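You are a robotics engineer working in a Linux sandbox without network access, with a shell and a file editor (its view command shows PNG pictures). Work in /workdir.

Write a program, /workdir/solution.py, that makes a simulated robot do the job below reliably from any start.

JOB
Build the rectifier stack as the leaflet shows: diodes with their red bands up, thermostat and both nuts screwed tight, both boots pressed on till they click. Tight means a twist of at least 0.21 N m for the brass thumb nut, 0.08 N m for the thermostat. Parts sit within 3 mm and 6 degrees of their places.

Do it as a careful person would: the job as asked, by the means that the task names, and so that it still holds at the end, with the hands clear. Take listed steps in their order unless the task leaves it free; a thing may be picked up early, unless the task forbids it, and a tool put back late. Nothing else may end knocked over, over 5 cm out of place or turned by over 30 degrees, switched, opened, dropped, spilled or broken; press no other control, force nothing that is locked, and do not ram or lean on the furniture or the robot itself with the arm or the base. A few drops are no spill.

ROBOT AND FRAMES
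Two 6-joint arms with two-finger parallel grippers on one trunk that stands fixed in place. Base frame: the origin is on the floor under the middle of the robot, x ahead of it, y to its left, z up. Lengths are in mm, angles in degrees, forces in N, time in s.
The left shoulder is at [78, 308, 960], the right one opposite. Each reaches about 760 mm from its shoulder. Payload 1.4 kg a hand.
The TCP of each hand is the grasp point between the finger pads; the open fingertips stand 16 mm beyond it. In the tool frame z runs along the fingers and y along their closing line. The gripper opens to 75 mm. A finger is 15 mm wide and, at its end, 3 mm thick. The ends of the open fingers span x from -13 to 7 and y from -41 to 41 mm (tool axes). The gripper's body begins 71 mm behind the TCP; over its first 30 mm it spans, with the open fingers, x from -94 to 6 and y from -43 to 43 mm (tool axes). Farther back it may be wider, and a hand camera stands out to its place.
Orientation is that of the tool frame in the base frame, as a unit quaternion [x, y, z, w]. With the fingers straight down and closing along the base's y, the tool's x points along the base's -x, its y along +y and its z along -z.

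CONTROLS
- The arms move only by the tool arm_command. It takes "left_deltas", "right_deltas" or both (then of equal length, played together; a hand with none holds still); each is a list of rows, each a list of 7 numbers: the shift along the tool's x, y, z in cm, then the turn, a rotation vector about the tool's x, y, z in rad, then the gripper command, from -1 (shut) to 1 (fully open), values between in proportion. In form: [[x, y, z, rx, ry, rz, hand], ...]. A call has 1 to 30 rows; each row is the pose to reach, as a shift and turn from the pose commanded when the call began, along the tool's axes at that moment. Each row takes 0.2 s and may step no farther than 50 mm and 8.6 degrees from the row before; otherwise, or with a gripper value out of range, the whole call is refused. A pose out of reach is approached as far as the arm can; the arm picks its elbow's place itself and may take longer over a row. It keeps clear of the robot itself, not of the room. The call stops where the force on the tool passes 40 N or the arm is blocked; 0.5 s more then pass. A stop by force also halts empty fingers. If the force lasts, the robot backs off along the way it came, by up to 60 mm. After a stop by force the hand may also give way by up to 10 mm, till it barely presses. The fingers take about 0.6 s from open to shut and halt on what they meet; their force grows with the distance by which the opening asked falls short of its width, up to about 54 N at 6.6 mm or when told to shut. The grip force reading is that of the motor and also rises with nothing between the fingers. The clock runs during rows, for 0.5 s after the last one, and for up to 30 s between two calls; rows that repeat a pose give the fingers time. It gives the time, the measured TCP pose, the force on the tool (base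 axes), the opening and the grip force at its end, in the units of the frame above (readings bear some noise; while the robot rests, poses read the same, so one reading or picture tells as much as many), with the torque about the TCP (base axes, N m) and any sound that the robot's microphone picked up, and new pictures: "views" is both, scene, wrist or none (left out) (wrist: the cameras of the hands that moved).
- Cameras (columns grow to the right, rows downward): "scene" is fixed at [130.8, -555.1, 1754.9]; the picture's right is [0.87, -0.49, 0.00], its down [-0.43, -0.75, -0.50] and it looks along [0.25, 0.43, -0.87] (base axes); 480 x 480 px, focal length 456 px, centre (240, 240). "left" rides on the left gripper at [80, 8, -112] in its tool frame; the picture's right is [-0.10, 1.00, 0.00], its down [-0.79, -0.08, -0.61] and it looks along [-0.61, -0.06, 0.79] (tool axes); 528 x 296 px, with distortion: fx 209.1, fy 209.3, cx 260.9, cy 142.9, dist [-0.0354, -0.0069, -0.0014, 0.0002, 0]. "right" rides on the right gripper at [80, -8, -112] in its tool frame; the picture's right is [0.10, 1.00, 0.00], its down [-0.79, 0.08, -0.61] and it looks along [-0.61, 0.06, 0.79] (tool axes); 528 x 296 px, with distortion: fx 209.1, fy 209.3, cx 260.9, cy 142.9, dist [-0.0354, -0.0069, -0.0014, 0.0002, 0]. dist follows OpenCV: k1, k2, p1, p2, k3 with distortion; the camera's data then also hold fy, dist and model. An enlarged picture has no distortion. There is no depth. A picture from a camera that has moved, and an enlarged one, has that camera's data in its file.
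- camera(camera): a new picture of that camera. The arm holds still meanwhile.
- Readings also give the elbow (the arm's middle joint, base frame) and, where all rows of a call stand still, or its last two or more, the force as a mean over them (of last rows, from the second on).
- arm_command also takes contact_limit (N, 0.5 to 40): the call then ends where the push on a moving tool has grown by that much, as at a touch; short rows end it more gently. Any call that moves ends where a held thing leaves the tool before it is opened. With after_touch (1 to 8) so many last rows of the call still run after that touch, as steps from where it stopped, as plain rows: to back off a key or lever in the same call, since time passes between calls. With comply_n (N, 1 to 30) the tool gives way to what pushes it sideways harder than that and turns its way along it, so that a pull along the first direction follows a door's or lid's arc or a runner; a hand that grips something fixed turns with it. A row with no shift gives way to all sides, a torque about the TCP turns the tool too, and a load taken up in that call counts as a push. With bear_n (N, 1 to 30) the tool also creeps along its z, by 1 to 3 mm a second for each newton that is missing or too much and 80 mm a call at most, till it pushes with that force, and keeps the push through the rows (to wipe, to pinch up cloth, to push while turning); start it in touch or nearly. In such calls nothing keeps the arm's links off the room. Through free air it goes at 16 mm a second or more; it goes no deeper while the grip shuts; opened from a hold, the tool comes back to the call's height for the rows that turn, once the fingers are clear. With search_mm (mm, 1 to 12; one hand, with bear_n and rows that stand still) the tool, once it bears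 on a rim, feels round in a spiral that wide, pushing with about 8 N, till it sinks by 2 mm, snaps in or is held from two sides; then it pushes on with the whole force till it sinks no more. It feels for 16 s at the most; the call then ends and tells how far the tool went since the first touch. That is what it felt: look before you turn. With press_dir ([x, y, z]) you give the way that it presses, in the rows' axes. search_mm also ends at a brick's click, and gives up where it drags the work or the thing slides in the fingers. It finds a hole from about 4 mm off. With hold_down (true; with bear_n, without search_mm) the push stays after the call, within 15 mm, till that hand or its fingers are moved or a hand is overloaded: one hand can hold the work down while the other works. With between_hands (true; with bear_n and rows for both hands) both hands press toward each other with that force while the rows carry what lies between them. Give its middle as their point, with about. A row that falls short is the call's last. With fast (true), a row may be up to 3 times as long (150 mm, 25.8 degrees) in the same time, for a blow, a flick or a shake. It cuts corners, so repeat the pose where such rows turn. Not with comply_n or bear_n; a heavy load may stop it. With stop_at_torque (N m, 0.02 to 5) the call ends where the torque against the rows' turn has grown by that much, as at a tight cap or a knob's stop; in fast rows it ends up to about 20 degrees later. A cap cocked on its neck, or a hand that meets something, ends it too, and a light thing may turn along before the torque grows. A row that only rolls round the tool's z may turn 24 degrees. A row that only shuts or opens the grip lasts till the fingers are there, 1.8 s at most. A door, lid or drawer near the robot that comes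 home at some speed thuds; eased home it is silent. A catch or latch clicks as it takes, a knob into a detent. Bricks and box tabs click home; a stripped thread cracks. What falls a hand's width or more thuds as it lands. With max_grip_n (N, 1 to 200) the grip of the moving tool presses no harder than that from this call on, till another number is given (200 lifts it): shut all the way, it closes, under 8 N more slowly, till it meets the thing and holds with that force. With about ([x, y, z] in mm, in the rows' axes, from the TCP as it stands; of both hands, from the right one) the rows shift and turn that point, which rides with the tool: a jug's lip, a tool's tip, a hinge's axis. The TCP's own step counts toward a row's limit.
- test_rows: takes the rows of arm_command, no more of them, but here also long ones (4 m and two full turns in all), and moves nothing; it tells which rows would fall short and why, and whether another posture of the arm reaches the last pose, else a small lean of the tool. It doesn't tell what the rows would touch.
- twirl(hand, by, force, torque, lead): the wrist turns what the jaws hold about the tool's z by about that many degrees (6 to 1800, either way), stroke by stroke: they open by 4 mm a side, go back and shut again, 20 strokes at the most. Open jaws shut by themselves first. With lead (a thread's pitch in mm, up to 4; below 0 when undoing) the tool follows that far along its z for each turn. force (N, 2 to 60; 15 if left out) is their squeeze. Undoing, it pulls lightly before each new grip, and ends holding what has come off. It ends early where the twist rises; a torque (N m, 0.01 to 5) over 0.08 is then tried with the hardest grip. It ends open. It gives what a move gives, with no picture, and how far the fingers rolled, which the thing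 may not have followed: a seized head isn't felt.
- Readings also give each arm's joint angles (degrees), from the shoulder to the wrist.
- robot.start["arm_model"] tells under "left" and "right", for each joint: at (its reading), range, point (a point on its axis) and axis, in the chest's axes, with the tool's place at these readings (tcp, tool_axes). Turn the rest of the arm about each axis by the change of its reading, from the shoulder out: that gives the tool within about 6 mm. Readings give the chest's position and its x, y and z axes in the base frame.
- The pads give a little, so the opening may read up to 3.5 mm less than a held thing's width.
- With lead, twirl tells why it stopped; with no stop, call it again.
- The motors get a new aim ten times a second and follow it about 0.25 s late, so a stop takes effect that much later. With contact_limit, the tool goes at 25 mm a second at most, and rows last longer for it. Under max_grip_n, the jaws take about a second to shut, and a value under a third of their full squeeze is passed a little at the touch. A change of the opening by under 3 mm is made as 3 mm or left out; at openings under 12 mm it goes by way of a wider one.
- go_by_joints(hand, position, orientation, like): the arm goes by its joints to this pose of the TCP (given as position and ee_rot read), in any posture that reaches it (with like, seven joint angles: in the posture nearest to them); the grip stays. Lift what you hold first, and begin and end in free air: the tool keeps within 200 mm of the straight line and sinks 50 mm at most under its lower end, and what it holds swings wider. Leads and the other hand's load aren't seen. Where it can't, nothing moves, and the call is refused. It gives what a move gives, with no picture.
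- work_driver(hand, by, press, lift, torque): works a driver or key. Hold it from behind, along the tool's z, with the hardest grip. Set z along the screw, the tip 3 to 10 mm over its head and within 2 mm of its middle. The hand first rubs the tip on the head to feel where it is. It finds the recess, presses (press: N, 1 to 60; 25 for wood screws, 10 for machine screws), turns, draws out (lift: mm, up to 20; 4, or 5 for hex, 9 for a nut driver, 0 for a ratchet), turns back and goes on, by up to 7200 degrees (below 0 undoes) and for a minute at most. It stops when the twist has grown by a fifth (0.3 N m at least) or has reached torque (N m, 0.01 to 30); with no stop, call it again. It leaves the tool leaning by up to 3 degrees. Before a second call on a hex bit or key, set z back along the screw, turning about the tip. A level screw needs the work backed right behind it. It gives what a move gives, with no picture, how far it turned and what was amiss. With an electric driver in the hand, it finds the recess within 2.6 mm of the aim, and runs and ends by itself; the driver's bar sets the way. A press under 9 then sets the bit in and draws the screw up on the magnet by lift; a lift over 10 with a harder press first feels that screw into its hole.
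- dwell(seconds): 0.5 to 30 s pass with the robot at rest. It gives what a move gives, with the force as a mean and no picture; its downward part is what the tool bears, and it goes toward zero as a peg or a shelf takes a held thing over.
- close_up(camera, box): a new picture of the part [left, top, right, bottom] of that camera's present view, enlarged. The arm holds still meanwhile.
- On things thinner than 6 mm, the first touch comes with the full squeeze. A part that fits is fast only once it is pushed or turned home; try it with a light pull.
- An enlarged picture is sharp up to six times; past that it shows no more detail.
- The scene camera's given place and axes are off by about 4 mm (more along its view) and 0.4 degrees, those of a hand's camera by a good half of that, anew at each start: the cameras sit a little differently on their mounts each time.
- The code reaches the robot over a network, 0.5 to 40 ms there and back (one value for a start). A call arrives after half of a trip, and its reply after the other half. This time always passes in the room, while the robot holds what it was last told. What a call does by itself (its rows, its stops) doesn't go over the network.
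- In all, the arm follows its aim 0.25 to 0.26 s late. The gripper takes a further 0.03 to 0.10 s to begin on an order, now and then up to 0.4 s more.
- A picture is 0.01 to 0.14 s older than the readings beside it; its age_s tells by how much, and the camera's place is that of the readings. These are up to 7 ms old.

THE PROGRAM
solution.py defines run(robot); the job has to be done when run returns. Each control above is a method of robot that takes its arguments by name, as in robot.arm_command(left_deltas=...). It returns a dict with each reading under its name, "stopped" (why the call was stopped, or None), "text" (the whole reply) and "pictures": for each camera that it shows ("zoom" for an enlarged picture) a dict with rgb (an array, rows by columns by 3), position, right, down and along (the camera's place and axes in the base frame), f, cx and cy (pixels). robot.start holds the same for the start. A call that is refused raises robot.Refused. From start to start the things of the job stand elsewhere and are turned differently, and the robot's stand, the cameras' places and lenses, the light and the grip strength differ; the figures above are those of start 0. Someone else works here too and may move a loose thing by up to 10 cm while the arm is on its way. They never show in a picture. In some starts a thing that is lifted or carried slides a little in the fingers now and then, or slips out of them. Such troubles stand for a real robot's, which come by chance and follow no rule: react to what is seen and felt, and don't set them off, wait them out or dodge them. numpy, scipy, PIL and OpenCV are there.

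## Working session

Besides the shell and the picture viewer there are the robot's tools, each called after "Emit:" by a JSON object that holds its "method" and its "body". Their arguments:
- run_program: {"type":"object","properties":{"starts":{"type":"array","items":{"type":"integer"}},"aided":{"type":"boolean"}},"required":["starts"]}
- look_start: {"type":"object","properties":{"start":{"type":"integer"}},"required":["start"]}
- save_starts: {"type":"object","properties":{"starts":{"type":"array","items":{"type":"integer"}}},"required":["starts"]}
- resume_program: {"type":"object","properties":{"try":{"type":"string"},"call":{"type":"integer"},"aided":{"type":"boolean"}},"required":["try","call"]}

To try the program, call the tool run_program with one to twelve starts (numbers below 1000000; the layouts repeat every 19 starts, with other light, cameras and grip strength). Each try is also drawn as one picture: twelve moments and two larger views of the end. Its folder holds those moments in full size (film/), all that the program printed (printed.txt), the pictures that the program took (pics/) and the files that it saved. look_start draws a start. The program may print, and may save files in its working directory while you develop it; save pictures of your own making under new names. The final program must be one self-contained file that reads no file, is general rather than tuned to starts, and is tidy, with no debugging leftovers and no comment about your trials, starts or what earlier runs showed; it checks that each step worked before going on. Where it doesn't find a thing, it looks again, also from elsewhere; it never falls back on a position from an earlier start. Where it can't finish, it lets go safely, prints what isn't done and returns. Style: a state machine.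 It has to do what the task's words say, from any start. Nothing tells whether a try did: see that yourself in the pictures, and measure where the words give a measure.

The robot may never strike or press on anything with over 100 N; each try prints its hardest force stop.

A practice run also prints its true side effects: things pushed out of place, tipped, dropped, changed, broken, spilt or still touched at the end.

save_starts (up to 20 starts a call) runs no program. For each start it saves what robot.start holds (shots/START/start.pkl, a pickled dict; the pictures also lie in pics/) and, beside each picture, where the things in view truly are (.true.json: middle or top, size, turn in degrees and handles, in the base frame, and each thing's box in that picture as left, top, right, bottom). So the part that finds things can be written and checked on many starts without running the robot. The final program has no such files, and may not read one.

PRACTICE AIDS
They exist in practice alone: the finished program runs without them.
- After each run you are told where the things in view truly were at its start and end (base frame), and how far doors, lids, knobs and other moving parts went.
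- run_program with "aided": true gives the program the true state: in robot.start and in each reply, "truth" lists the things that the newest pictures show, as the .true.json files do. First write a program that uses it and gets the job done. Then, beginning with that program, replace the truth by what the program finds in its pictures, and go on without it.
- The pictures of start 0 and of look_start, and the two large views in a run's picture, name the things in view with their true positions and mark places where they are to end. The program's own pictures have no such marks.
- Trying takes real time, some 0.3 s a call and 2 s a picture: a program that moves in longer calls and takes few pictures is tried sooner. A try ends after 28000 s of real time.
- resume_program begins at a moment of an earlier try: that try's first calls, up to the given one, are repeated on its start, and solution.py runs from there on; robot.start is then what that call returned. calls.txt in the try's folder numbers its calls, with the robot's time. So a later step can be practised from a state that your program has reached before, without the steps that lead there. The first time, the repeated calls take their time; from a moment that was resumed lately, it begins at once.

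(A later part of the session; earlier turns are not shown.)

```bash
cd /workdir/dev; sed -n 1,330p plan.py
```

```text
# ------------------------------------------------------------------ grasps

HOVER = 38.0
STIFF = unit([-44, 0, -250])
SIGHT = unit([-80, 0, 128])
PAD_END = np.array([[6.5, 0, 16], [-5.5, 0, 16]])


class Grip:
    """A family of grasps of one width: tool poses in the part's frame, and their costs."""

    def __init__(self, width, room, poses, costs=0.0, carries=True, sink=0.0, builds=True):
        self.width, self.opening, self.carries = width, min(width + 2 * room, FULL_GAP), carries
        self.poses = np.array(poses)
        self.costs = np.broadcast_to(costs, len(self.poses))
        self.sink, self.builds = sink, builds and carries


def round_grip(radius, *holds):
    """Across a round part, from all round in a plane through its axis.

    Each hold is a height on the axis and how far the fingertips reach past it; the first is the best.
    """
    turns = [tool_rot(0, a) for a in np.radians(np.arange(-180, 180, 5))]
    poses = [pose(R, (0, 0, z) - R @ (0.5, 0, 16 - past)) for z, past in holds for R in turns]
    return Grip(2 * radius, 7, poses, np.repeat(1.5 * np.arange(len(holds)), len(turns)))


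def pinch(x, y, floor, heading, lean):
    """The pose with the lowest corner of the fingertips over a point and at the height `floor`."""
    R = tool_rot(np.radians(heading), np.radians(lean))
    contact = R @ (0.5 + 4.5 * np.clip(lean / 25, -1, 1), 0, 16)
    return pose(R, (x - contact[0], y - contact[1], floor - (PAD_END @ R.T)[:, 2].min()))


def flat_grip(radius, floor):
    return spread_grip(2 * radius, 6, [(0, 0, 0, 0)], floor, range(-20, 60, 5), 0)


def spread_grip(width, room, places, floor, leans, cost, carries=True):
    """Pinches at (x, y, heading, cost) with each of the leans."""
    poses = [pinch(x, y, floor, heading, lean) for x, y, heading, _ in places for lean in leans]
    return Grip(width, room, poses, np.repeat([cost + place[3] for place in places], len(leans)), carries, max(-floor, 0))


def strip_grips(width, middle, free, headings, floors):
    """Across a long part: near its middle to carry it, farther out only to drag it."""
    near = [(middle + dx, 0, h, (1.5 * dx / free) ** 2) for dx in np.linspace(-1.5, 1.5, 7) * free for h in headings]
    far = [(x, 0, h, 0) for x in (-104, -85, -55, -30, 30, 55, 85, 104) for h in headings]
    return [spread_grip(width, 7, near, floor, range(-20, 55, 5), cost) for floor, cost in floors] + [
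        spread_grip(width, 7, far, floors[0][0], range(0, 55, 5), 1, False)]


def tilted_grip(width, top):
    """Across a tall block with one finger low on its side and the other just below its top edge."""
    poses, costs = [], []
    for roll in np.radians((-22, -17, -11, 11, 17, 22)):
        for lean in np.radians(range(0, 50, 5)):
            R = rot_x(roll) @ tool_rot(0, lean)
            low = PAD_END[(PAD_END @ R.T)[:, 2].argmin()]
            for x in (-12, 0, 12):
                poses.append(pose(R, np.array([x, 0, top / 2]) - R @ low))
                costs.append(1 + (roll / 0.25) ** 2 + (x / 14) ** 2)
    return Grip(width + 3, 7, poses, costs, builds=False)


def endwise_grip(length, radius):
    """From end to end of a round part that lies on its side."""
    turns = [rot_x(np.pi / 2) @ rot_x(roll) @ rot_z(yaw) @ tool_rot(0, np.radians(1))
             for roll in np.radians((-15, 0, 15)) for yaw in (0, np.pi)]
    return Grip(length, 9, [pose(R, (0, 0, length / 2) - R @ (0.5, 0, 19 - 0.75 * radius)) for R in turns], 3, builds=False)


def bar_grips(x):
    tab = [(x, y, h, -y / 20) for y in (-38, -55) for h in (90, -90)]
    return strip_grips(50, 0.15 * x, 14, (0, 180), ((0.2, 3), (-3, 1), (-6, 0))) + [
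        spread_grip(30, 6, tab, floor, range(0, 55, 5), cost, False) for floor, cost in ((0.2, 3), (-4, 2))]


FINGERTIP = Grip(0, 0, [], carries=False)
GRIPS = {
    LOWER_BAR: bar_grips(-TAB_X),
    UPPER_BAR: bar_grips(TAB_X),
    LOCATOR: strip_grips(54, 0, 40, (0,), ((0.6, 1), (-4, 0))) + [
        spread_grip(11, 9, [(s * DIODE_PITCH / 2, 0, 90, 0) for s in (-1, 1)], floor, range(20, 65, 5), cost)
        for floor, cost in ((0.6, 5), (-4, 4))],
    COOLER: strip_grips(54, 0, 16, (0,), ((2, 0),)) + [
        tilted_grip(54, 34),
        spread_grip(8.2, 5, [(s * 108.3, 0, 90, 0) for s in (-1, 1)], 4.8, range(10, 56, 3), 1, False)],
    DIODE: [round_grip(21, (14, 7), (15, 4))],
    SLEEVE: [round_grip(7, (26, 7), (29, 4))],
    COLLAR: [flat_grip(14, 0.8)],
    WASHER: [flat_grip(12, 0.2)],
    NUT: [round_grip(14.4, (9, 6), (9.5, 4))],
    THERMOSTAT: [round_grip(11, (14.6, 8), (14.6, 5)), endwise_grip(27, 11)],
    BLUE_BOOT: [round_grip(9.5, (13, 7.5), (13, 5)), endwise_grip(23, 9.5)],
    RED_BOOT: [round_grip(9.5, (13, 7.5), (13, 5)), endwise_grip(23, 9.5)],
}


def spins(kind):
    """The turns about a part's own axis that leave it the same."""
    count = 24 if kind.radius else 2 if kind in (LOCATOR, COOLER) else 1
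    return np.array([pose(rot_z(2 * np.pi * k / count)) for k in range(count)])


# ---------------------------------------------------------------- the table

ON_RESTS = (LOWER_BAR, UPPER_BAR, LOCATOR, WASHER)


class Scene:
    """The known parts, and a map of how far each place is from anything else on the mat."""

    def __init__(self):
        self.things, self.open_mat = [], None

    def of(self, kind):
        return [thing for thing in self.things if thing.kind is kind]

    @property
    def base(self):
        return self.of(BASE)[0]

    @property
    def loose(self):
        return [thing for thing in self.things if thing.kind in LOOSE_KINDS and not thing.built]

    def floors(self):
        """The heights on the stack at which a fallen part can come to lie."""
        tops = [thing.corners[:, 2].max() for thing in self.things if thing.built and thing.kind in (LOCATOR, COOLER)]
        return [TABLE_Z + PLATE_Z] + tops[-1:]

    def add_washer_rest(self):
        """The washers lie side by side on the two ribs of a rest, which the fingers have to keep off."""
        washers = [thing.T[:3, 3] for thing in self.of(WASHER) if TABLE_Z + 7 < thing.T[2, 3] < TABLE_Z + 17]
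        if len(washers) == 2 and abs(np.linalg.norm(washers[1] - washers[0]) - 51) < 6 and not self.of(WASHER_REST):
            x, y, _ = washers[1] - washers[0]
            self.things.append(Thing(WASHER_REST, pose(rot_z(np.arctan2(y, x)), np.r_[np.mean(washers, 0)[:2], TABLE_Z])))

    def others(self, *skip):
        return [(thing.kind.shape, thing.T) for thing in self.things if thing not in skip]

    def move_base(self, T):
        for thing in self.things:
            if thing.built:
                thing.T = T @ thing.place
        self.base.T = T

    def map_mat(self, views):
        masks = [view.blocked for view in views]
        for view in views:
            cover = view.blocked.astype(np.uint8)
            for thing in self.things:
                for hull in thing.kind.shape.hulls():
                    px, depth = view.project(apply(thing.T, hull))
                    if depth.min() > 30:
                        outline = cv2.convexHull(np.clip(px, -4000, 4000).round().astype(np.int32))
                        cv2.fillConvexPoly(cover, outline, 1)
                        cv2.polylines(cover, [outline], True, 1, int(10 * view.f / depth.mean()) + 1)
            view.blocked = cover > 0
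        chart = Chart(views, MAP_LOW, MAP_HIGH, MAP_CELL)
        seen = chart.layer(None, 8) > 0.004
        taken = seen & (chart.layer('mat', 8) < 0.3)
        for view, mask in zip(views, masks):
            view.blocked = mask
        cells = np.stack(np.meshgrid(*(MAP_LOW[k] + MAP_CELL * np.arange(chart.size[k]) for k in (0, 1)), 0), -1)[:, :, 0]
        for thing in self.things:
            if thing.kind in ON_RESTS and not thing.built:
                taken |= ~seen & (thing.beside(cells) < 8)
        taken[[0, -1]], taken[:, [0, -1]] = True, True
        self.open_mat = MAP_CELL * cv2.distanceTransform((~taken).astype(np.uint8), cv2.DIST_L2, 5)

    def mat_room(self, pts):
        j, i = np.moveaxis(np.round((pts[..., :2] - MAP_LOW) / MAP_CELL).astype(int), -1, 0)
        return self.open_mat[np.clip(i, 0, len(self.open_mat) - 1), np.clip(j, 0, self.open_mat.shape[1] - 1)]

    def clearance(self, pts, radii, skip, far=12.0):
        """How far balls are from the table and the parts, up to `far`."""
        radii = np.broadcast_to(radii, pts.shape[:-1])
        room = np.minimum(pts[..., 2] - radii - TABLE_Z, far)
        for things, top in (([self.base], STUD_TOP), ([t for t in self.things if t.kind is not BASE], None)):
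            things = [thing for thing in things if thing not in skip]
            top = TABLE_Z + top if top else max([thing.corners[:, 2].max() for thing in things], default=0)
            low = pts[..., 2] - radii < top + far
            p, r, least = pts[low], radii[low], room[low]
            for thing in things:
                corners = thing.corners
                a, b = corners.min(0) - far, corners.max(0) + far
                near = np.flatnonzero((p[:, 0] + r > a[0]) & (p[:, 0] - r < b[0]) & (p[:, 1] + r > a[1]) & (p[:, 1] - r < b[1]))
                least[near] = np.minimum(least[near], thing.clearance(p[near]) - r[near])
            room[low] = least
        return room

    def floor_room(self, pts, skip):
        """How far places on the table are from the parts and from anything else."""
        room = self.mat_room(pts)
        for thing in self.things:
            if thing not in skip and not thing.built:
                room = np.minimum(room, thing.beside(pts))
        return room

    def hand_cost(self, arm, tools, opening, skip, lift=HOVER, easy_lean=28):
        """What speaks against the hand being at each of the tool poses; infinite where it can't be."""
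        cost = np.full(tools.shape[:-2], np.inf)
        askew = np.abs(tools[..., 2, 1]) * (opening > 0)
        ok = (tools[..., 2, 2] < -0.25) & (askew < 0.4)
        spare = np.minimum(arm.model.slack(tools[ok], opening), arm.model.slack(shifted(tools[ok], lift * UP), opening))
        ok[ok] = spare > 1
        T, spare = tools[ok], spare[spare > 1]
        balls = hand_balls(arm.hand, opening)
        tips = balls[:, 2] > 0
        rooms = np.zeros((len(T), 3))
        for k in range(0, len(T), 3000):
            pts = apply_all(T[k:k + 3000], balls[:, :3])
            room = self.clearance(pts, balls[:, 3], skip)
            low = np.where(pts[:, tips, 2] < TABLE_Z + 14, self.mat_room(pts[:, tips]), 12)
            rooms[k:k + 3000] = np.c_[room[:, tips].min(1), room[:, ~tips].min(1), low.min(1)]
            rooms[k:k + 3000, 2] = np.minimum(rooms[k:k + 3000, 2] + 2, self.clearance(pts[:, tips] + 5 * UP, balls[tips, 3], skip).min(1))
        lean = np.degrees(np.arccos(np.clip(T[:, 2, :3] @ STIFF, -1, 1)))
        cost[ok] = np.where((rooms[:, 0] > -0.6) & (rooms[:, 1] > 2.5), 0, np.inf) + (lean / easy_lean) ** 2 + 10 * askew[ok] ** 2 \
            + 3 * ramp(spare, 16, 0) ** 2 + 0.3 * ramp(spare, 50, 0) + 3 * ramp(rooms[:, 1], 10, 2) ** 2 + 4 * ramp(rooms[:, 2], 5, 0)
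        return cost

    def route(self, arm, tool, load=None):
        """Commands that go up, across and down to a pose, clear of everything."""
        opening = max(arm.gap, arm.opening)
        balls = hand_balls(arm.hand, opening)
        if load:
            outline = np.r_[footprint(load.kind), np.vstack(load.kind.shape.hulls())]
            balls = np.r_[balls, np.c_[apply(arm.hold, outline), np.zeros(len(outline))]]
        way = arm.arc(tool, int(np.clip(max(np.divide(apart(arm.aim, tool), (15, 6))), 4, 40)))
        rises = np.arange(0, 200, 10.0)
        pts = apply_all(way, balls[:, :3])[:, None] + rises[:, None, None] * UP
        room = self.clearance(pts, balls[:, 3], [load], 20.0).min(2)
        if room[:, 0].min() > min(room[0, 0], room[-1, 0], 18) - 1 > 5 and apart(way[0], tool)[0] < 120 \
                and arm.model.slack(way, opening).min() > 0:
            return arm.rows(way, 20)
        blocked = (room < 18) | ((pts[..., 2] - balls[:, 3]).min(2) < TABLE_Z + 45)
        rise = np.where(blocked, rises + 10, 0).max(1)
        rise = np.max([rise[np.clip(np.arange(len(way)) + k, 0, len(way) - 1)] - 4 * abs(k) for k in range(-8, 9)], 0)

        def lifted(T, height):
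            T = shifted(T, height * UP)
            inward = unit((arm_base(arm.hand) - T[:3, 3]) * (1, 1, 0))
            options = np.array([shifted(T, d * toward) for d in range(0, 150, 5) for toward in (inward, AHEAD)])
            fine = arm.model.slack(options, opening) > 0.5
            if load:
                fine &= PLATFORM.distance(apply_all(options, balls[:, :3])).min(1) > 12
            return options[np.argmax(fine)]

        up, down = ([lifted(way[k], h) for h in np.linspace(0, rise[k], 6)] for k in (0, -1))
        across = [lifted(T, h) for T, h in zip(way, rise)]
        return arm.rows(up, 18) + arm.rows(across, 25 if load else 38) + arm.rows([across[-1]] + down[:0:-1] + [tool], 16)


# -------------------------------------------------------------- planning


class Move:
    """One grasp and carry: with which arm and grip, from which tool pose, and where the part goes."""

    def __init__(self, arm, grip, tool, target, purpose, cost):
        self.arm, self.grip, self.tool, self.target, self.purpose, self.cost = arm, grip, tool, target, purpose, cost


def footprint(kind):
    """Points that cover a part as seen from above."""
    if kind.radius:
        return np.vstack(kind.shape.hulls())
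    return np.vstack([grid(np.arange(b[0], b[3] + 1, (b[3] - b[0]) / np.ceil((b[3] - b[0]) / 12)),
                           np.linspace(b[1], b[4], int((b[4] - b[1]) / 12) + 2), 0) for b in kind.shape.boxes])


def postures(kind):
    """The ways in which a part is put down on the table, about the origin."""
    if kind.radius is None:
        return [pose(rot_z(a)) for a in np.arange(24 // len(spins(kind))) * np.pi / 12]
    lying = [look.rest for look in kind.looks if look.rest[2, 2] < 0.5]
    return [np.eye(4)] + [pose(rot_z(a)) @ rest for rest in lying for a in np.arange(8) * np.pi / 4]


def relay_poses(scene, thing, keep_clear=()):
    """Free places, well spread, where the part can be put down for a new grasp, and their costs."""
    kind = thing.kind
    step = 20 if kind.radius else 25
    spots = grid(np.arange(230, 640, step), np.arange(-560, 561, step), TABLE_Z)
    room = scene.floor_room(spots, [thing])
    for other in keep_clear:
        room = np.minimum(room, other.beside(spots))
    poses, costs = [], []
    if kind.radius:
        chosen = []
        for k in np.argsort(-np.minimum(room, 70), kind='stable'):
            if room[k] > kind.radius + 22 and all(np.linalg.norm(spots[k] - spots[j]) > 75 for j in chosen):
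                chosen.append(k)
        for k in chosen:
            poses += [shifted(T, spots[k]) for T in postures(kind)]
            costs += [ramp(room[k] - kind.radius, 50, 20)] * len(postures(kind))
        return poses, costs
    spots = spots[room > 36]
    for T in postures(kind):
        fit = scene.floor_room(apply(T, footprint(kind)) + spots[:, None], [thing]).min(1)
        chosen = []
        for k in np.argsort(-fit):
            if fit[k] > 10 and all(np.linalg.norm(spots[k] - spots[j]) > 70 for j in chosen):
                chosen.append(k)
        poses += [shifted(T, spots[k]) for k in chosen]
        costs += [1.5 * ramp(fit[k], 30, 10) for k in chosen]
    return poses, costs


def drag_poses(scene, thing):
    """Where a part gets to when it is slid straight over free table."""
    pts = apply(thing.T, footprint(thing.kind))
    poses = []
    for a in np.radians(np.arange(90, 271, 15)):
        for distance in range(10, 130, 10):
            shift = distance * np.array([np.cos(a), np.sin(a), 0])
            fresh = thing.beside(pts + shift) > 14
            if (scene.floor_room(pts + shift, [thing])[fresh] < 4).any():
                break
            if distance % 20 == 0:
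                poses.append(shifted(thing.T, shift))
    return poses


def fits_part(arm, kind, grip):
    """Which of the grasps keep the hand, but for its fingers' ends, off the part itself."""
```

```bash
cd /workdir/dev; sed -n 330,580p plan.py
```

```text
    """Which of the grasps keep the hand, but for its fingers' ends, off the part itself."""
    balls = hand_balls(arm.hand, grip.opening)
    if grip.width != 54 and kind in (LOCATOR, COOLER):
        balls = balls[balls[:, 2] < -30]
    return (kind.shape.distance(apply_all(grip.poses, balls[:, :3])) - balls[:, 3]).min(1) > 1.5


def plan_move(scene, arms, thing, goal, lift=HOVER, keep_clear=(), banned=()):
    """The first move of the cheapest way to bring a part to the goal pose, or with no goal out of the way."""
    kind = thing.kind
    options = [(arm, grip) for arm in arms for grip in GRIPS[kind]]
    owner = [(arm, grip, G) for arm, grip in options for G in grip.poses]
    extra = np.concatenate([np.where(fits_part(arm, kind, grip), grip.costs, np.inf) for arm, grip in options])
    aslant = np.array([not grip.builds or kind.radius is None and grip.width < 50 for _, grip, _ in owner])
    carries = np.array([grip.carries for _, grip, _ in owner])

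    def costs(poses, rise=HOVER, putting=True, easy_lean=28):
        """Cost by pose, grasp and spin. Fingers that stand beyond the part's underside let go that much higher."""
        frames = (np.array(poses)[:, None] @ spins(kind))[:, None]
        return np.concatenate([scene.hand_cost(arm, shifted(frames @ grip.poses[:, None], putting * grip.sink * UP),
                                               grip.opening, [thing], rise, easy_lean) for arm, grip in options], 1)

    picks = costs([thing.T], putting=False)[0] + extra[:, None]
    ribs = [rest.T[:3, 1] for rest in scene.of(WASHER_REST) if kind is WASHER and rest.beside(thing.middle) < 0]
    for g, s in np.argwhere(np.isfinite(picks)):
        tool = thing.T @ spins(kind)[s] @ owner[g][2]
        picks[g, s] += 20 * any(0.45 < abs(tool[:3, 1] @ rib) < 0.87 for rib in ribs)
        picks[g, s] += 4 * sum(d < 12 and a < 14 for d, a in (apart(tool, T) for T in banned)) ** 2
    pick = picks.min(1)

    def move(g, target, purpose, cost):
        arm, grip, G = owner[g]
        return Move(arm, grip, thing.T @ spins(kind)[picks[g].argmin()] @ G, target, purpose, cost)

    best = None
    if not np.isfinite(pick).any():
        return best
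    if goal is not None:
        level = ramp(np.array([G[2, :3] @ SIGHT for _, _, G in owner]), -0.42, -0.1) * (9 if kind is THERMOSTAT else 2)
        finish = np.where(carries, costs([goal], lift, True, 20)[0].min(1) + np.where(aslant, 20, 0) + level, np.inf)
        g = (pick + finish).argmin()
        if np.isfinite(pick[g] + finish[g]):
            best = move(g, goal, 'build', pick[g] + finish[g])
            if best.cost < 8:
                return best
    poses, prices = relay_poses(scene, thing, keep_clear)
    relays = len(poses)
    if kind.radius is None:
        poses += drag_poses(scene, thing)
    if not poses:
        return best
    table = costs(poses).min(2)
    regrasp = np.where([grip.sink > 0 for _, grip, _ in owner], np.inf, extra)
    prices = np.r_[prices, np.ones(len(poses) - relays)] + 4
    onward = np.zeros(len(poses))
    if goal is not None:
        rest = finish
        for _ in range(3):
            onward = (table + regrasp + rest).min(1)
            rest = np.minimum(finish, np.where(carries, (table + (prices + onward)[:, None])[:relays].min(0, initial=np.inf), np.inf))
    reach = np.min([np.linalg.norm(np.array(poses)[:, :2, 3] - arm_base(arm.hand)[:2], axis=1) for arm in arms], 0)
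    onward[relays:] = np.minimum(onward, reach / 5)[relays:]
    total = pick + table + (prices + onward)[:, None]
    total[:relays, ~carries] = np.inf
    p, g = np.unravel_index(total.argmin(), total.shape)
    if np.isfinite(total[p, g]) and (best is None or total[p, g] < best.cost):
        best = move(g, poses[p], 'relay' if p < relays else 'drag', total[p, g])
    return best


def plan_rake(scene, arms, thing):
    """How to draw a part nearer with a fingertip on its top, or in a hole of it; None if there is no way."""
    if thing.kind.radius:
        spots = [np.r_[thing.middle[:2], thing.corners[:, 2].max() - 0.5]]
    else:
        spots = apply(thing.T, grid((-STUD_X, STUD_X), (0,), thing.kind.shape.boxes[0][5] - 1.5))
    targets, moves = drag_poses(scene, thing), []
    for arm in arms:
        balls = hand_balls(arm.hand, 0)
        for spot in spots:
            out = unit((spot - arm_base(arm.hand)) * (1, 1, 0))
            tools = pose(np.array([tool_rot(np.arctan2(out[1], out[0]) + turn, lean) @ rot_z(roll) for turn in (-0.25, 0, 0.25)
                                   for lean in np.radians(range(20, 76, 3)) for roll in np.radians(range(-100, 101, 10))]))
            low = apply_all(tools, balls[:, :3])[..., 2] - balls[:, 3]
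            tools[:, :3, 3] = spot + 3 * out - 16 * tools[:, :3, 2] * (1, 1, 0) - low[:, balls[:, 2] > 12].min(1)[:, None] * UP
            costs = scene.hand_cost(arm, tools, 0, [thing], 25)
            costs[(thing.clearance(apply_all(tools, balls[:, :3])) - balls[:, 3])[:, balls[:, 2] < 0].min(1) < 0] = np.inf
            tool = tools[costs.argmin()]
            for target in targets:
                shift = target[:3, 3] - thing.T[:3, 3]
                if np.isfinite(costs.min()) and -unit(shift) @ out > 0.7 and np.linalg.norm(shift) < 90:
                    cost = costs.min() + shift @ out / 10 + scene.hand_cost(arm, shifted(tool, shift)[None], 0, [thing], 25)[0] / 4
                    moves.append(Move(arm, FINGERTIP, tool, target, 'rake', cost))
    return min((move for move in moves if np.isfinite(move.cost)), key=lambda move: move.cost, default=None)


def plan_strokes(scene, arms, thing, seated, opening):
    """An arm, a grasp of a screw at its seat, and how many degrees the hand can turn either way from there."""
    grip, best = GRIPS[thing.kind][0], (np.inf, None, None, 0)
    angles = np.arange(0, 360, 5)
    for arm in arms:
        for lean in (10, 0, 20):
            G = min(grip.poses, key=lambda G: apart(G, pose(tool_rot(0, np.radians(lean))))[1])
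            tools = np.array([seated @ pose(rot_z(a)) @ G for a in np.radians(angles)])
            costs = np.where(arm.model.slack(tools) > 8, scene.hand_cost(arm, tools, opening, [thing]), np.inf)
            for half in range(4, 16):
                means = np.mean([np.roll(costs, k) for k in range(-half, half + 1)], 0) + 40 / half + abs(lean - 10) / 10
                if means.min() < best[0]:
                    best = (means.min(), arm, tools[means.argmin()], 5 * half)
    return best[1:]


def plan_look(scene, arm, thing):
    """A tool pose over a part in its place from which the camera sees much of it."""
    height = thing.kind.height + (25 if thing.kind.radius else 70)
    tools = np.array([thing.T @ pinch(0, 0, height, heading, lean) for heading in range(0, 360, 15) for lean in (-20, -5, 10)])
    costs = scene.hand_cost(arm, tools, FULL_GAP, [thing], 20)
    for k in np.flatnonzero(np.isfinite(costs)):
        view = View(arm.lens, tools[k] @ arm.model.mount)
        costs[k] += 15 * (hidden(view, thing.corners, scene.others(thing)) | ~view.shows(thing.corners)).mean()
    return tools[costs.argmin()] if np.isfinite(costs).any() else arm.aim


def plan_press(scene, arms, thing):
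    """An arm and the pose in which its shut fingertips touch the top of a part."""
    tools = np.array([thing.T @ pinch(0, 0, thing.kind.height, heading, lean) for heading in range(0, 360, 15) for lean in (0, 10, 20)])
    costs = np.array([scene.hand_cost(arm, shifted(tools, -8 * UP), 0, [thing], HOVER + 8, 8) for arm in arms])
    k, g = np.unravel_index(costs.argmin(), costs.shape)
    return (arms[k], tools[g]) if np.isfinite(costs[k, g]) else (None, None)


# ------------------------------------------------------------------ the job


def seat(x=0.0, y=0.0, z=0.0):
    return pose(None, (x, y, PLATE_Z + z))


def on_studs(kind, z):
    return [(kind, seat(side * STUD_X, 0, z)) for side in (-1, 1)]


NUTS = on_studs(NUT, 49)
STEPS = ([(THERMOSTAT, seat(0, PIN_Y))] + on_studs(SLEEVE, 0) + [(LOWER_BAR, seat()), (LOCATOR, seat(z=4))]
         + [(DIODE, seat(k * DIODE_PITCH, 0, 4)) for k in (0, -1, 1)] + [(UPPER_BAR, seat(z=24)), (COOLER, seat(z=28))]
         + on_studs(COLLAR, 38) + on_studs(WASHER, 46) + NUTS + NUTS[:1]
         + [(BLUE_BOOT, seat(-TAB_X, POST_Y, 4)), (RED_BOOT, seat(TAB_X, POST_Y, 28))])


def entry_rise(kind, place):
    """How far above its place a part first meets what it goes over or into."""
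    if kind is THERMOSTAT:
        return 8.0
    if kind is DIODE:
        return 6.0
    if kind in (BLUE_BOOT, RED_BOOT):
        return POST_TOP - 4
    return STUD_TOP - place[2, 3]


# ---------------------------------------------------------- towing the base

TRAIL = 260.0
BASE_RIM = np.r_[grid(np.linspace(-120, 120, 17), (-70, 70), 0), grid((-120, 120), np.linspace(-55, 55, 8), 0)]


def towed(T, side, shift):
    """The poses of the base while one stud is pulled along a line and the rest trails after it."""
    stud, tail = apply(T, [(side * STUD_X, 0, 0), (side * (STUD_X - TRAIL), 0, 0)])
    count = int(np.linalg.norm(shift) / 15) + 1
    poses = []
    for _ in range(count):
        stud = stud + shift / count
        along = unit(stud - tail)
        tail = stud - TRAIL * along
        poses.append(pose(rot_z(np.arctan2(side * along[1], side * along[0])), stud - STUD_X * along))
    return poses


def far_approaches(scene, arms):
    """For each part that only a leaning hand gets at: the low balls of the hand in some grasps, and their costs."""
    found = []
    for thing in scene.loose:
        if min(reaches(thing.middle)) < 480:
            continue
        balls, costs = [], []
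        for arm in arms:
            for grip in GRIPS[thing.kind]:
                tools = (thing.T @ spins(thing.kind))[:, None] @ grip.poses[fits_part(arm, thing.kind, grip)]
                tools = tools.reshape(-1, 4, 4)
                cost = scene.hand_cost(arm, tools, grip.opening, scene.things) + (0 if grip.carries else 6)
                hand = hand_balls(arm.hand, grip.opening)
                hand = hand[(hand[:, 2] < -30) | (hand[:, 2] > 14)]
                for k in np.flatnonzero(cost < min(cost.min(initial=np.inf) + 5, 20))[::2]:
                    balls.append(np.c_[apply(tools[k], hand[:, :3]), hand[:, 3]])
                    costs.append(cost[k])
        if costs:
            keep = np.linspace(0, len(costs) - 1, min(len(costs), 40)).astype(int)
            found.append((np.array(balls)[keep], np.array(costs)[keep] - min(costs)))
    return found


def reaches(point):
    """How far a point is from each arm's axis."""
    return [np.linalg.norm((point - arm_base(hand))[:2]) for hand in SIDE]


def site_cost(T, approaches):
    """What speaks against building with the base at pose T."""
    cost = 0.0
    for x, y, weight in ((-STUD_X, 0, 1), (STUD_X, 0, 1), (0, PIN_Y, 0.5), (-TAB_X, POST_Y, 0.3), (TAB_X, POST_Y, 0.3)):
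        point = apply(T, [x, y, 0])
        near, far = sorted(reaches(point))
        cost += weight * ((max(near - 455, 0) / 20) ** 2 + (max(far - 500, 0) / 60) ** 2 + (max(250 - point[0], 0) / 15) ** 2)
    for balls, costs in approaches:
        room = (BASE.shape.distance(apply(inv(T), balls[..., :3])) - balls[..., 3]).min(1)
        cost += min((costs + 3 * ramp(room, 25, 10) + 30 * ramp(room, 10, -5)).min(), 30)
    return cost


def plan_tow(scene, arms):
    """The first pull (stud, shift) toward a better site, the poses on the whole way there, and the parts in that way."""
    base = scene.base
    approaches = far_approaches(scene, arms)
    small = [thing for thing in scene.loose if thing.kind.radius and thing.kind not in ON_RESTS]
    middles = np.array([thing.middle * (1, 1, 0) + (TABLE_Z + 20) * UP for thing in small]).reshape(-1, 3)
    sizes = np.array([np.hypot(thing.kind.radius, thing.lying * thing.kind.height / 2) for thing in small])
    gaps = BASE.shape.distance(apply(inv(base.T), middles)) - sizes
    best = (site_cost(base.T, approaches), None, [], [])
    for shift in grid(np.arange(-200, 1, 20), np.arange(-125, 126, 25), 0):
        for sides in ((1,), (-1,), (1, -1), (-1, 1)):
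            if np.linalg.norm(shift) < 30:
                continue
            way = [base.T]
            for side in sides:
                way += towed(way[-1], side, shift + apply(base.T, [side * STUD_X, 0, 0]) - apply(way[-1], [side * STUD_X, 0, 0]))
            rim = apply_all(np.array(way), BASE_RIM).reshape(-1, 3)
            moved = base.beside(rim)
            room = scene.floor_room(rim[moved > 6], small + [base])
            if (room < np.minimum(0.25 * moved[moved > 6], 14)).any():
                continue
            left = BASE.shape.distance(apply_all(np.array([inv(T) for T in way]), middles)) - sizes
            crowded = (left.min(0) < np.minimum(gaps - 4, 16)) | (left[-1] < np.minimum(gaps - 4, 28))
            cost = 1.5 * len(sides) + 2.0 * crowded.sum() + np.linalg.norm(shift) / 200
            if cost < best[0]:
                cost += site_cost(way[-1], approaches)
            if cost < best[0]:
                best = (cost, (sides[0], shift), way, [thing for thing, yes in zip(small, crowded) if yes])
    return best[1:]
```

```bash
cd /workdir/dev; cat find.py
```

```text
# ------------------------------------------------------------ finding parts

MAP_LOW, MAP_HIGH, MAP_CELL = np.array([140.0, -860.0]), np.array([900.0, 860.0]), 4.0


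def colour_map(view, colour):
    """How well each pixel has the named colour, from 0 to 1."""
    if colour not in view.colours:
        if 'hsv' not in view.colours:
            view.colours['hsv'] = cv2.split(cv2.cvtColor(view.smooth * view.arm.balance / 255, cv2.COLOR_RGB2HSV))
        h, s, v = view.colours['hsv']

        def hue(middle, half, fade=5):
            return ramp(np.abs((h - middle + 180) % 360 - 180), half + fade, half)

        def white():
            size = int(view.f / 12) | 1
            low = v * (1 - s)
            return ramp(s, 0.34, 0.22) * ramp(cv2.morphologyEx(low, cv2.MORPH_TOPHAT, np.ones((size, size))), 0.07, 0.25)

        view.colours[colour] = {
            'green': lambda: hue(140, 25, 20) * ramp(s, 0.1, 0.25),
            'red': lambda: hue(1, 11) * ramp(s, 0.2, 0.36),
            'copper': lambda: np.maximum(hue(26, 9) * ramp(s, 0.4, 0.55), hue(42, 22) * ramp(v, 0.88, 0.96)),
            'orange': lambda: hue(25, 10) * ramp(s, 0.55, 0.68),
            'brass': lambda: hue(50, 13) * ramp(s + ramp(v, 0.85, 1) * 0.25, 0.25, 0.4),
            'blue': lambda: hue(222, 15, 10) * ramp(s, 0.35, 0.48),
            'purple': lambda: hue(273, 18, 10) * ramp(s, 0.18, 0.32),
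            'slate': lambda: hue(228, 25, 25) * ramp(s, 0.04, 0.12) * ramp(s, 0.55, 0.42),
            'grey': lambda: ramp(s, 0.24, 0.14) * ramp(v, 0.25, 0.38),
            'pale': lambda: ramp(s, 0.36, 0.22) * ramp(v, 0.15, 0.28),
            'black': lambda: ramp(v, 0.42, 0.28) * ramp(v * s, 0.12, 0.07),
            'mat': lambda: np.maximum(colour_map(view, 'green'), ramp(v, 0.62, 0.72) * ramp(s, 0.3, 0.2)),
            'white': white,
        }[colour]().astype(np.float32)
    return view.colours[colour]


class Chart:
    """A map from above of the table, or of a floor higher up, made of some views."""

    def __init__(self, views, low, high, cell, others=(), floor=TABLE_Z):
        self.views, self.low, self.cell, self.floor = views, np.asarray(low, float), cell, floor
        self.size = tuple(int(n) for n in np.ceil((np.asarray(high) - self.low) / cell))
        self.layers = {}
        coarse = (self.size[0] // 3 + 1, self.size[1] // 3 + 1)
        xs, ys = ((np.arange(n) + 0.5) * full / n * cell for n, full in zip(coarse, self.size))
        pts = np.stack([*np.meshgrid(xs + low[0], ys + low[1]), np.full(coarse[::-1], floor + 12)], -1).reshape(-1, 3)
        self.weights = []
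        for view in views:
            ray = pts - view.eye
            distance = np.linalg.norm(ray, axis=1)
            weight = (-ray[:, 2] / distance) ** 3 * (min(view.f, 400) / distance) ** 2
            for shape, T in others:
                weight[shape.hides(apply(inv(T), view.eye), apply(inv(T), pts), 3.0)] = 0
            self.weights.append(cv2.resize(weight.reshape(coarse[::-1]).astype(np.float32), self.size))

    def warp(self, view, image, z):
        K = np.array([[view.f, 0, view.centre[0]], [0, view.f, view.centre[1]], [0, 0, 1]])
        H = K @ view.T[:3, :3].T @ np.c_[(self.cell, 0, 0), (0, self.cell, 0), np.r_[self.low, self.floor + z] - view.eye]
        front = H[2, 0] * np.arange(self.size[0]) + H[2, 1] * np.arange(self.size[1])[:, None] + H[2, 2] > 30
        return cv2.warpPerspective(image, H, self.size, flags=cv2.INTER_LINEAR | cv2.WARP_INVERSE_MAP) * front

    def layer(self, colour, z):
        """The share of the views that show the colour at that height; None gives their total weight."""
        key = (colour, 4 * round(z / 4))
        if key not in self.layers:
            total = np.zeros(self.size[::-1], np.float32)
            for view, weight in zip(self.views, self.weights):
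                clear = (~view.blocked).astype(np.float32)
                total += weight * self.warp(view, clear * colour_map(view, colour) if colour else clear, key[1])
            self.layers[key] = total if colour is None else total / (self.layer(None, z) + 1e-3)
        return self.layers[key]

    def share(self, colour, marks):
        """For each cell, the mean of the colour over the marks laid out from that cell."""
        pad = int(np.abs(marks[:, :2]).max() / self.cell) + 2
        total, padded = 0, {}
        for x, y, z in marks:
            if z not in padded:
                padded[z] = np.pad(self.layer(colour, z), pad)
            i, j = pad + round(y / self.cell), pad + round(x / self.cell)
            total = total + padded[z][i:i + self.size[1], j:j + self.size[0]]
        return total / len(marks)

    def candidates(self, look, count):
        """Where on the table the look matches best: (score, pose of the look's frame)."""
        best, best_turn = np.zeros(self.size[::-1], np.float32), np.zeros(self.size[::-1])
        for turn in np.arange(look.turns) * 2 * np.pi / look.turns:
            R = rot_z(turn).T
            score = look_score(look, lambda colour, marks: self.share(colour, marks @ R), self.floor)
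            best_turn[score > best] = turn
            best = np.maximum(best, score)
        best = cv2.GaussianBlur(best, (0, 0), 0.8)
        span = int(0.8 * np.linalg.norm(look.halo[:, :2], axis=1).min() / self.cell)
        tops = np.argwhere((best >= cv2.dilate(best, np.ones((2 * span + 1,) * 2))) & (best > 0.1))
        tops = tops[np.argsort(-best[tops[:, 0], tops[:, 1]])[:count]]
        return [(best[i, j], pose(rot_z(best_turn[i, j]), np.r_[self.low + self.cell * np.array([j, i]), self.floor]))
                for i, j in tops]


def look_score(look, share, floor):
    """A look's match from 0 to 1, given a measure of each colour over marks."""
    core = sum(np.sqrt(share(colour, marks) + 1e-4) for colour, marks in look.marks) / len(look.marks)
    ground = 0.5 + 0.5 * share('green', look.halo) if floor < TABLE_Z + 25 else 0.9
    return core ** 2 * (1 - share(look.marks[0][0], look.halo)) * ground


class Thing:
    """One part and where it is taken to be."""

    def __init__(self, kind, T, quality=0.0):
        self.kind, self.T, self.quality = kind, T, quality
        self.built, self.place = False, None

    @property
    def lying(self):
        return self.T[2, 2] < 0.7

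    @property
    def middle(self):
        return apply(self.T, [0, 0, self.kind.height / 2])

    @property
    def look(self):
        return min(self.kind.looks, key=lambda look: abs(look.rest[2, 2] - self.T[2, 2]))

    @property
    def corners(self):
        return apply(self.T, np.vstack(self.kind.shape.hulls()))

    def beside(self, pts):
        """How far points are from the part as seen from above."""
        if self.kind.radius:
            size = np.hypot(self.kind.radius, self.kind.height / 2) if self.lying else self.kind.radius
            return np.linalg.norm(pts[..., :2] - self.middle[:2], axis=-1) - size
        local = apply(inv(self.T), pts * (1, 1, 0) + self.T[2, 3] * UP)
        return self.kind.shape.distance(local * (1, 1, 0) + 2 * UP)

    def clearance(self, pts):
        """How far points are from the part and from the space under it."""
        local = apply(inv(self.T), pts)
        if self.kind.radius is None:
            local[..., 2] = np.maximum(local[..., 2], 2)
        return self.kind.shape.distance(local)


def settled(kind, T):
    """The same pose with a round part's spin taken out."""
    if kind.radius is None:
        return T
    axis = T[:3, 2]
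    x = np.array([1.0, 0, 0]) if abs(axis[2]) > 0.7 else -UP
    x = unit(x - axis * (x @ axis))
    return pose(np.c_[x, np.cross(axis, x), axis], T[:3, 3])


def rested(kind, T, eye):
    """A fitted pose put onto what the part lies on, and how far above that the camera has it.

    A picture tells least of a small part's distance, so a steep line of sight takes up most of the difference.
    """
    low = Thing(kind, T).corners[:, 2].min() - TABLE_Z
    rise = min((low - floor for floor in (0, PLATE_Z) + (REST_Z,) * (kind is WASHER)), key=abs)
    if abs(rise) > 5 or kind.radius is None and low > 0:
        return settled(kind, T), 0.0
    ray = unit(T[:3, 3] - eye)
    slide = -rise * ray[2] * ray * bool(kind.radius)
    return settled(kind, shifted(T, slide - (rise + slide[2]) * UP)), rise + slide[2]


def colour_score(views, look, T, others=()):
    """How well the views show the look's colours on a part at pose T."""
    frame = T @ inv(look.rest)

    def share(colour, marks):
        pts, values = apply(frame, marks), [0.4]
        for view in views:
            ok = view.shows(pts) & ~hidden(view, pts, others)
            values += list(view.sample(view.project(pts)[0], colour_map(view, colour))[ok])
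        return np.average(values, weights=[0.5] + [1] * (len(values) - 1))

    return look_score(look, share, frame[2, 3])


def covered(view, shape, T):
    """The pixels that a shape's solids cover."""
    cover = np.zeros((view.height, view.width), np.uint8)
    for hull in shape.hulls():
        px, depth = view.project(apply(T, hull))
        if depth.min() > 15:
            cv2.fillConvexPoly(cover, cv2.convexHull(np.clip(16 * px, -1e5, 1e5).round().astype(np.int32)), 1, shift=4)
    return cover > 0


def locate_part(views, kind, guess, sigma, pivot=None, others=(), reach=25, **options):
    """Like locate. One fin looks like the next, so the upper heat sink is then tried whole fins farther."""
    fit = locate(views, kind.shape, guess, sigma, pivot, others, reach, **options)
    if kind is not COOLER or fit.share < 0.3:
        return fit

    def worth(f):
        black = sum((colour_map(view, 'black') - 0.5)[covered(view, kind.shape, f.T) & ~view.blocked].sum() for view in views)
        return (f.share - 0.4) * f.count + black / 5

    fits = [refine(views, kind.shape, fit.T @ pose(None, (k * FIN_PITCH, 0, 0)), (1, 1, 1, 1, 1, 1), fit.pivot, others, reaches=(2, 2))
            for k in range(-2, 3)]
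    return max(fits, key=worth)


def best_views(views, pts, others, count):
    """The views that show the points largest and from above."""
    def worth(view):
        ray = pts.mean(0) - view.eye
        seen = (view.shows(pts) & ~hidden(view, pts, others)).mean()
        return seen ** 2 * view.f / np.linalg.norm(ray) * np.sqrt(max(-unit(ray)[2], 0))

    ranked = sorted(((worth(view), k) for k, view in enumerate(views)), reverse=True)
    return [views[k] for w, k in ranked[:count] if w > 0.3 * ranked[0][0]]


def fit_thing(views, kind, look, frame, others, shift=5.0, turns=(0,)):
    """Fit a part that rests near `frame` in the look's way, from each of the turns about the vertical."""
    pts = apply(frame, np.vstack([look.halo * (0.7, 0.7, 1)] + [marks for _, marks in look.marks]))
    views = best_views(views, pts, others, 4)
    if not views:
        return None
    pivot = apply(frame @ look.rest, [0, 0, kind.height / 2])
    spin = 15 if look.rest[2, 2] < 0.5 else 4
    sigma = [shift, shift, look.lift + 1, look.tilt, look.tilt, spin]
    reach = int(np.clip(1.6 * shift * views[0].f / np.linalg.norm(pivot - views[0].eye), 4, 60))
    fits = [locate_part(views, kind, frame @ pose(rot_z(np.radians(turn))) @ look.rest, sigma, pivot, others, reach, tries=2)
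            for turn in turns]
    fit = max(fits, key=lambda f: f.merit)
    T = rested(kind, fit.T, views[0].eye)[0]
    return Thing(kind, T, np.sqrt(max(fit.merit, 0) * colour_score(views, look, T, others)))


def overlaps(thing, others):
    inner = thing.middle + np.r_[circle(0.5 * (thing.kind.radius or 20), 0, 4), [[0, 0, 0]]]
    return any((other.beside(inner) < 2).mean() > 0.5 for other in others
               if other.kind is not WASHER_REST and thing.middle[2] < max(other.middle[2] + other.kind.height / 2, TABLE_Z + 40))


def find_things(views, wanted, known, low, high, floor=TABLE_Z):
    """Find the wanted parts ({kind: how many}) that rest on a floor between two corners, beside the known ones."""
    found, charts = [], {}
    tall = [(thing.kind.shape, thing.T) for thing in known if thing.kind is BASE or thing.built]
    for long_parts in (True, False):
        options = []
        for kind, count in wanted.items():
            if count == 0 or (kind.radius is None) != long_parts:
                continue
            if long_parts not in charts:
                charts[long_parts] = Chart(views, low, high, 4 if long_parts else 2.5, tall, floor)
            for look in kind.looks:
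                tried = 0
                for score, frame in charts[long_parts].candidates(look, 12):
                    if score < 0.2 or tried > count + 1 or overlaps(Thing(kind, frame @ look.rest), known + found):
                        continue
                    tried += 1
                    turns = (0, 60, 120, 180, 240, 300) if look.rest[2, 2] < 0.5 else (0,)
                    options.append(fit_thing(views, kind, look, frame, tall, turns=turns))
        for thing in sorted(filter(None, options), key=lambda thing: -thing.quality):
            have = sum(other.kind is thing.kind for other in found)
            if thing.quality > 0.42 and have < wanted[thing.kind] and not overlaps(thing, known + found):
                found.append(thing)
    return found


def levelled(T, point=(0, 0, PLATE_Z)):
    """The base's pose stood flat on the table, with one of its points kept in place as seen from above."""
    R = rot_z(np.arctan2(T[1, 0], T[0, 0]))
    return pose(R, np.r_[(apply(T, point) - R @ point)[:2], TABLE_Z])


def find_base(views, others=()):
    """The base's pose from views of the table, which may be some centimetres off; None if it doesn't show."""
    chart, best = Chart(views, MAP_LOW, MAP_HIGH, 6), (0.42, None)
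    labels = (('blue', circle(8, PLATE_Z, 8, -88, -53)), ('red', circle(8, PLATE_Z, 8, 88, -53)))
    for _, frame in chart.candidates(BASE.looks[0], 3):
        for view in best_views(views, apply(frame, BASE.looks[0].halo), (), 3):
            for T in (frame, frame @ pose(rot_z(np.pi))):
                top = apply(T, [0, 0, PLATE_Z])
                reach = 40 * view.f / np.linalg.norm(top - view.eye)
                fit = locate([view], BASE.shape, T, (25, 25, 15, 4, 4, 6), top, others, reach, (-12, -6, 0, 6, 12))
                seen = np.mean([view.sample(view.project(apply(fit.T, pts))[0], colour_map(view, colour)).mean()
                                for colour, pts in labels])
                best = max(best, (fit.merit * (0.6 + 0.4 * seen), fit.T), key=lambda entry: entry[0])
        if best[0] > 0.55:
            break
    return None if best[1] is None else levelled(best[1])


def white_balance(views, base):
    """The gains that make the base's bare top grey."""
    pts = apply(base, grid((-60, -20, 20, 60), (-25, 15, 55), PLATE_Z))
    colours = np.vstack([view.sample(view.project(pts)[0])[view.shows(pts)] for view in views])
    colours = colours[colours.max(1) < 240] + 1
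    if len(colours) < 5:
        return np.ones(3, np.float32)
    return (1 / np.median(colours / colours.mean(1, keepdims=True), 0)).astype(np.float32)
```

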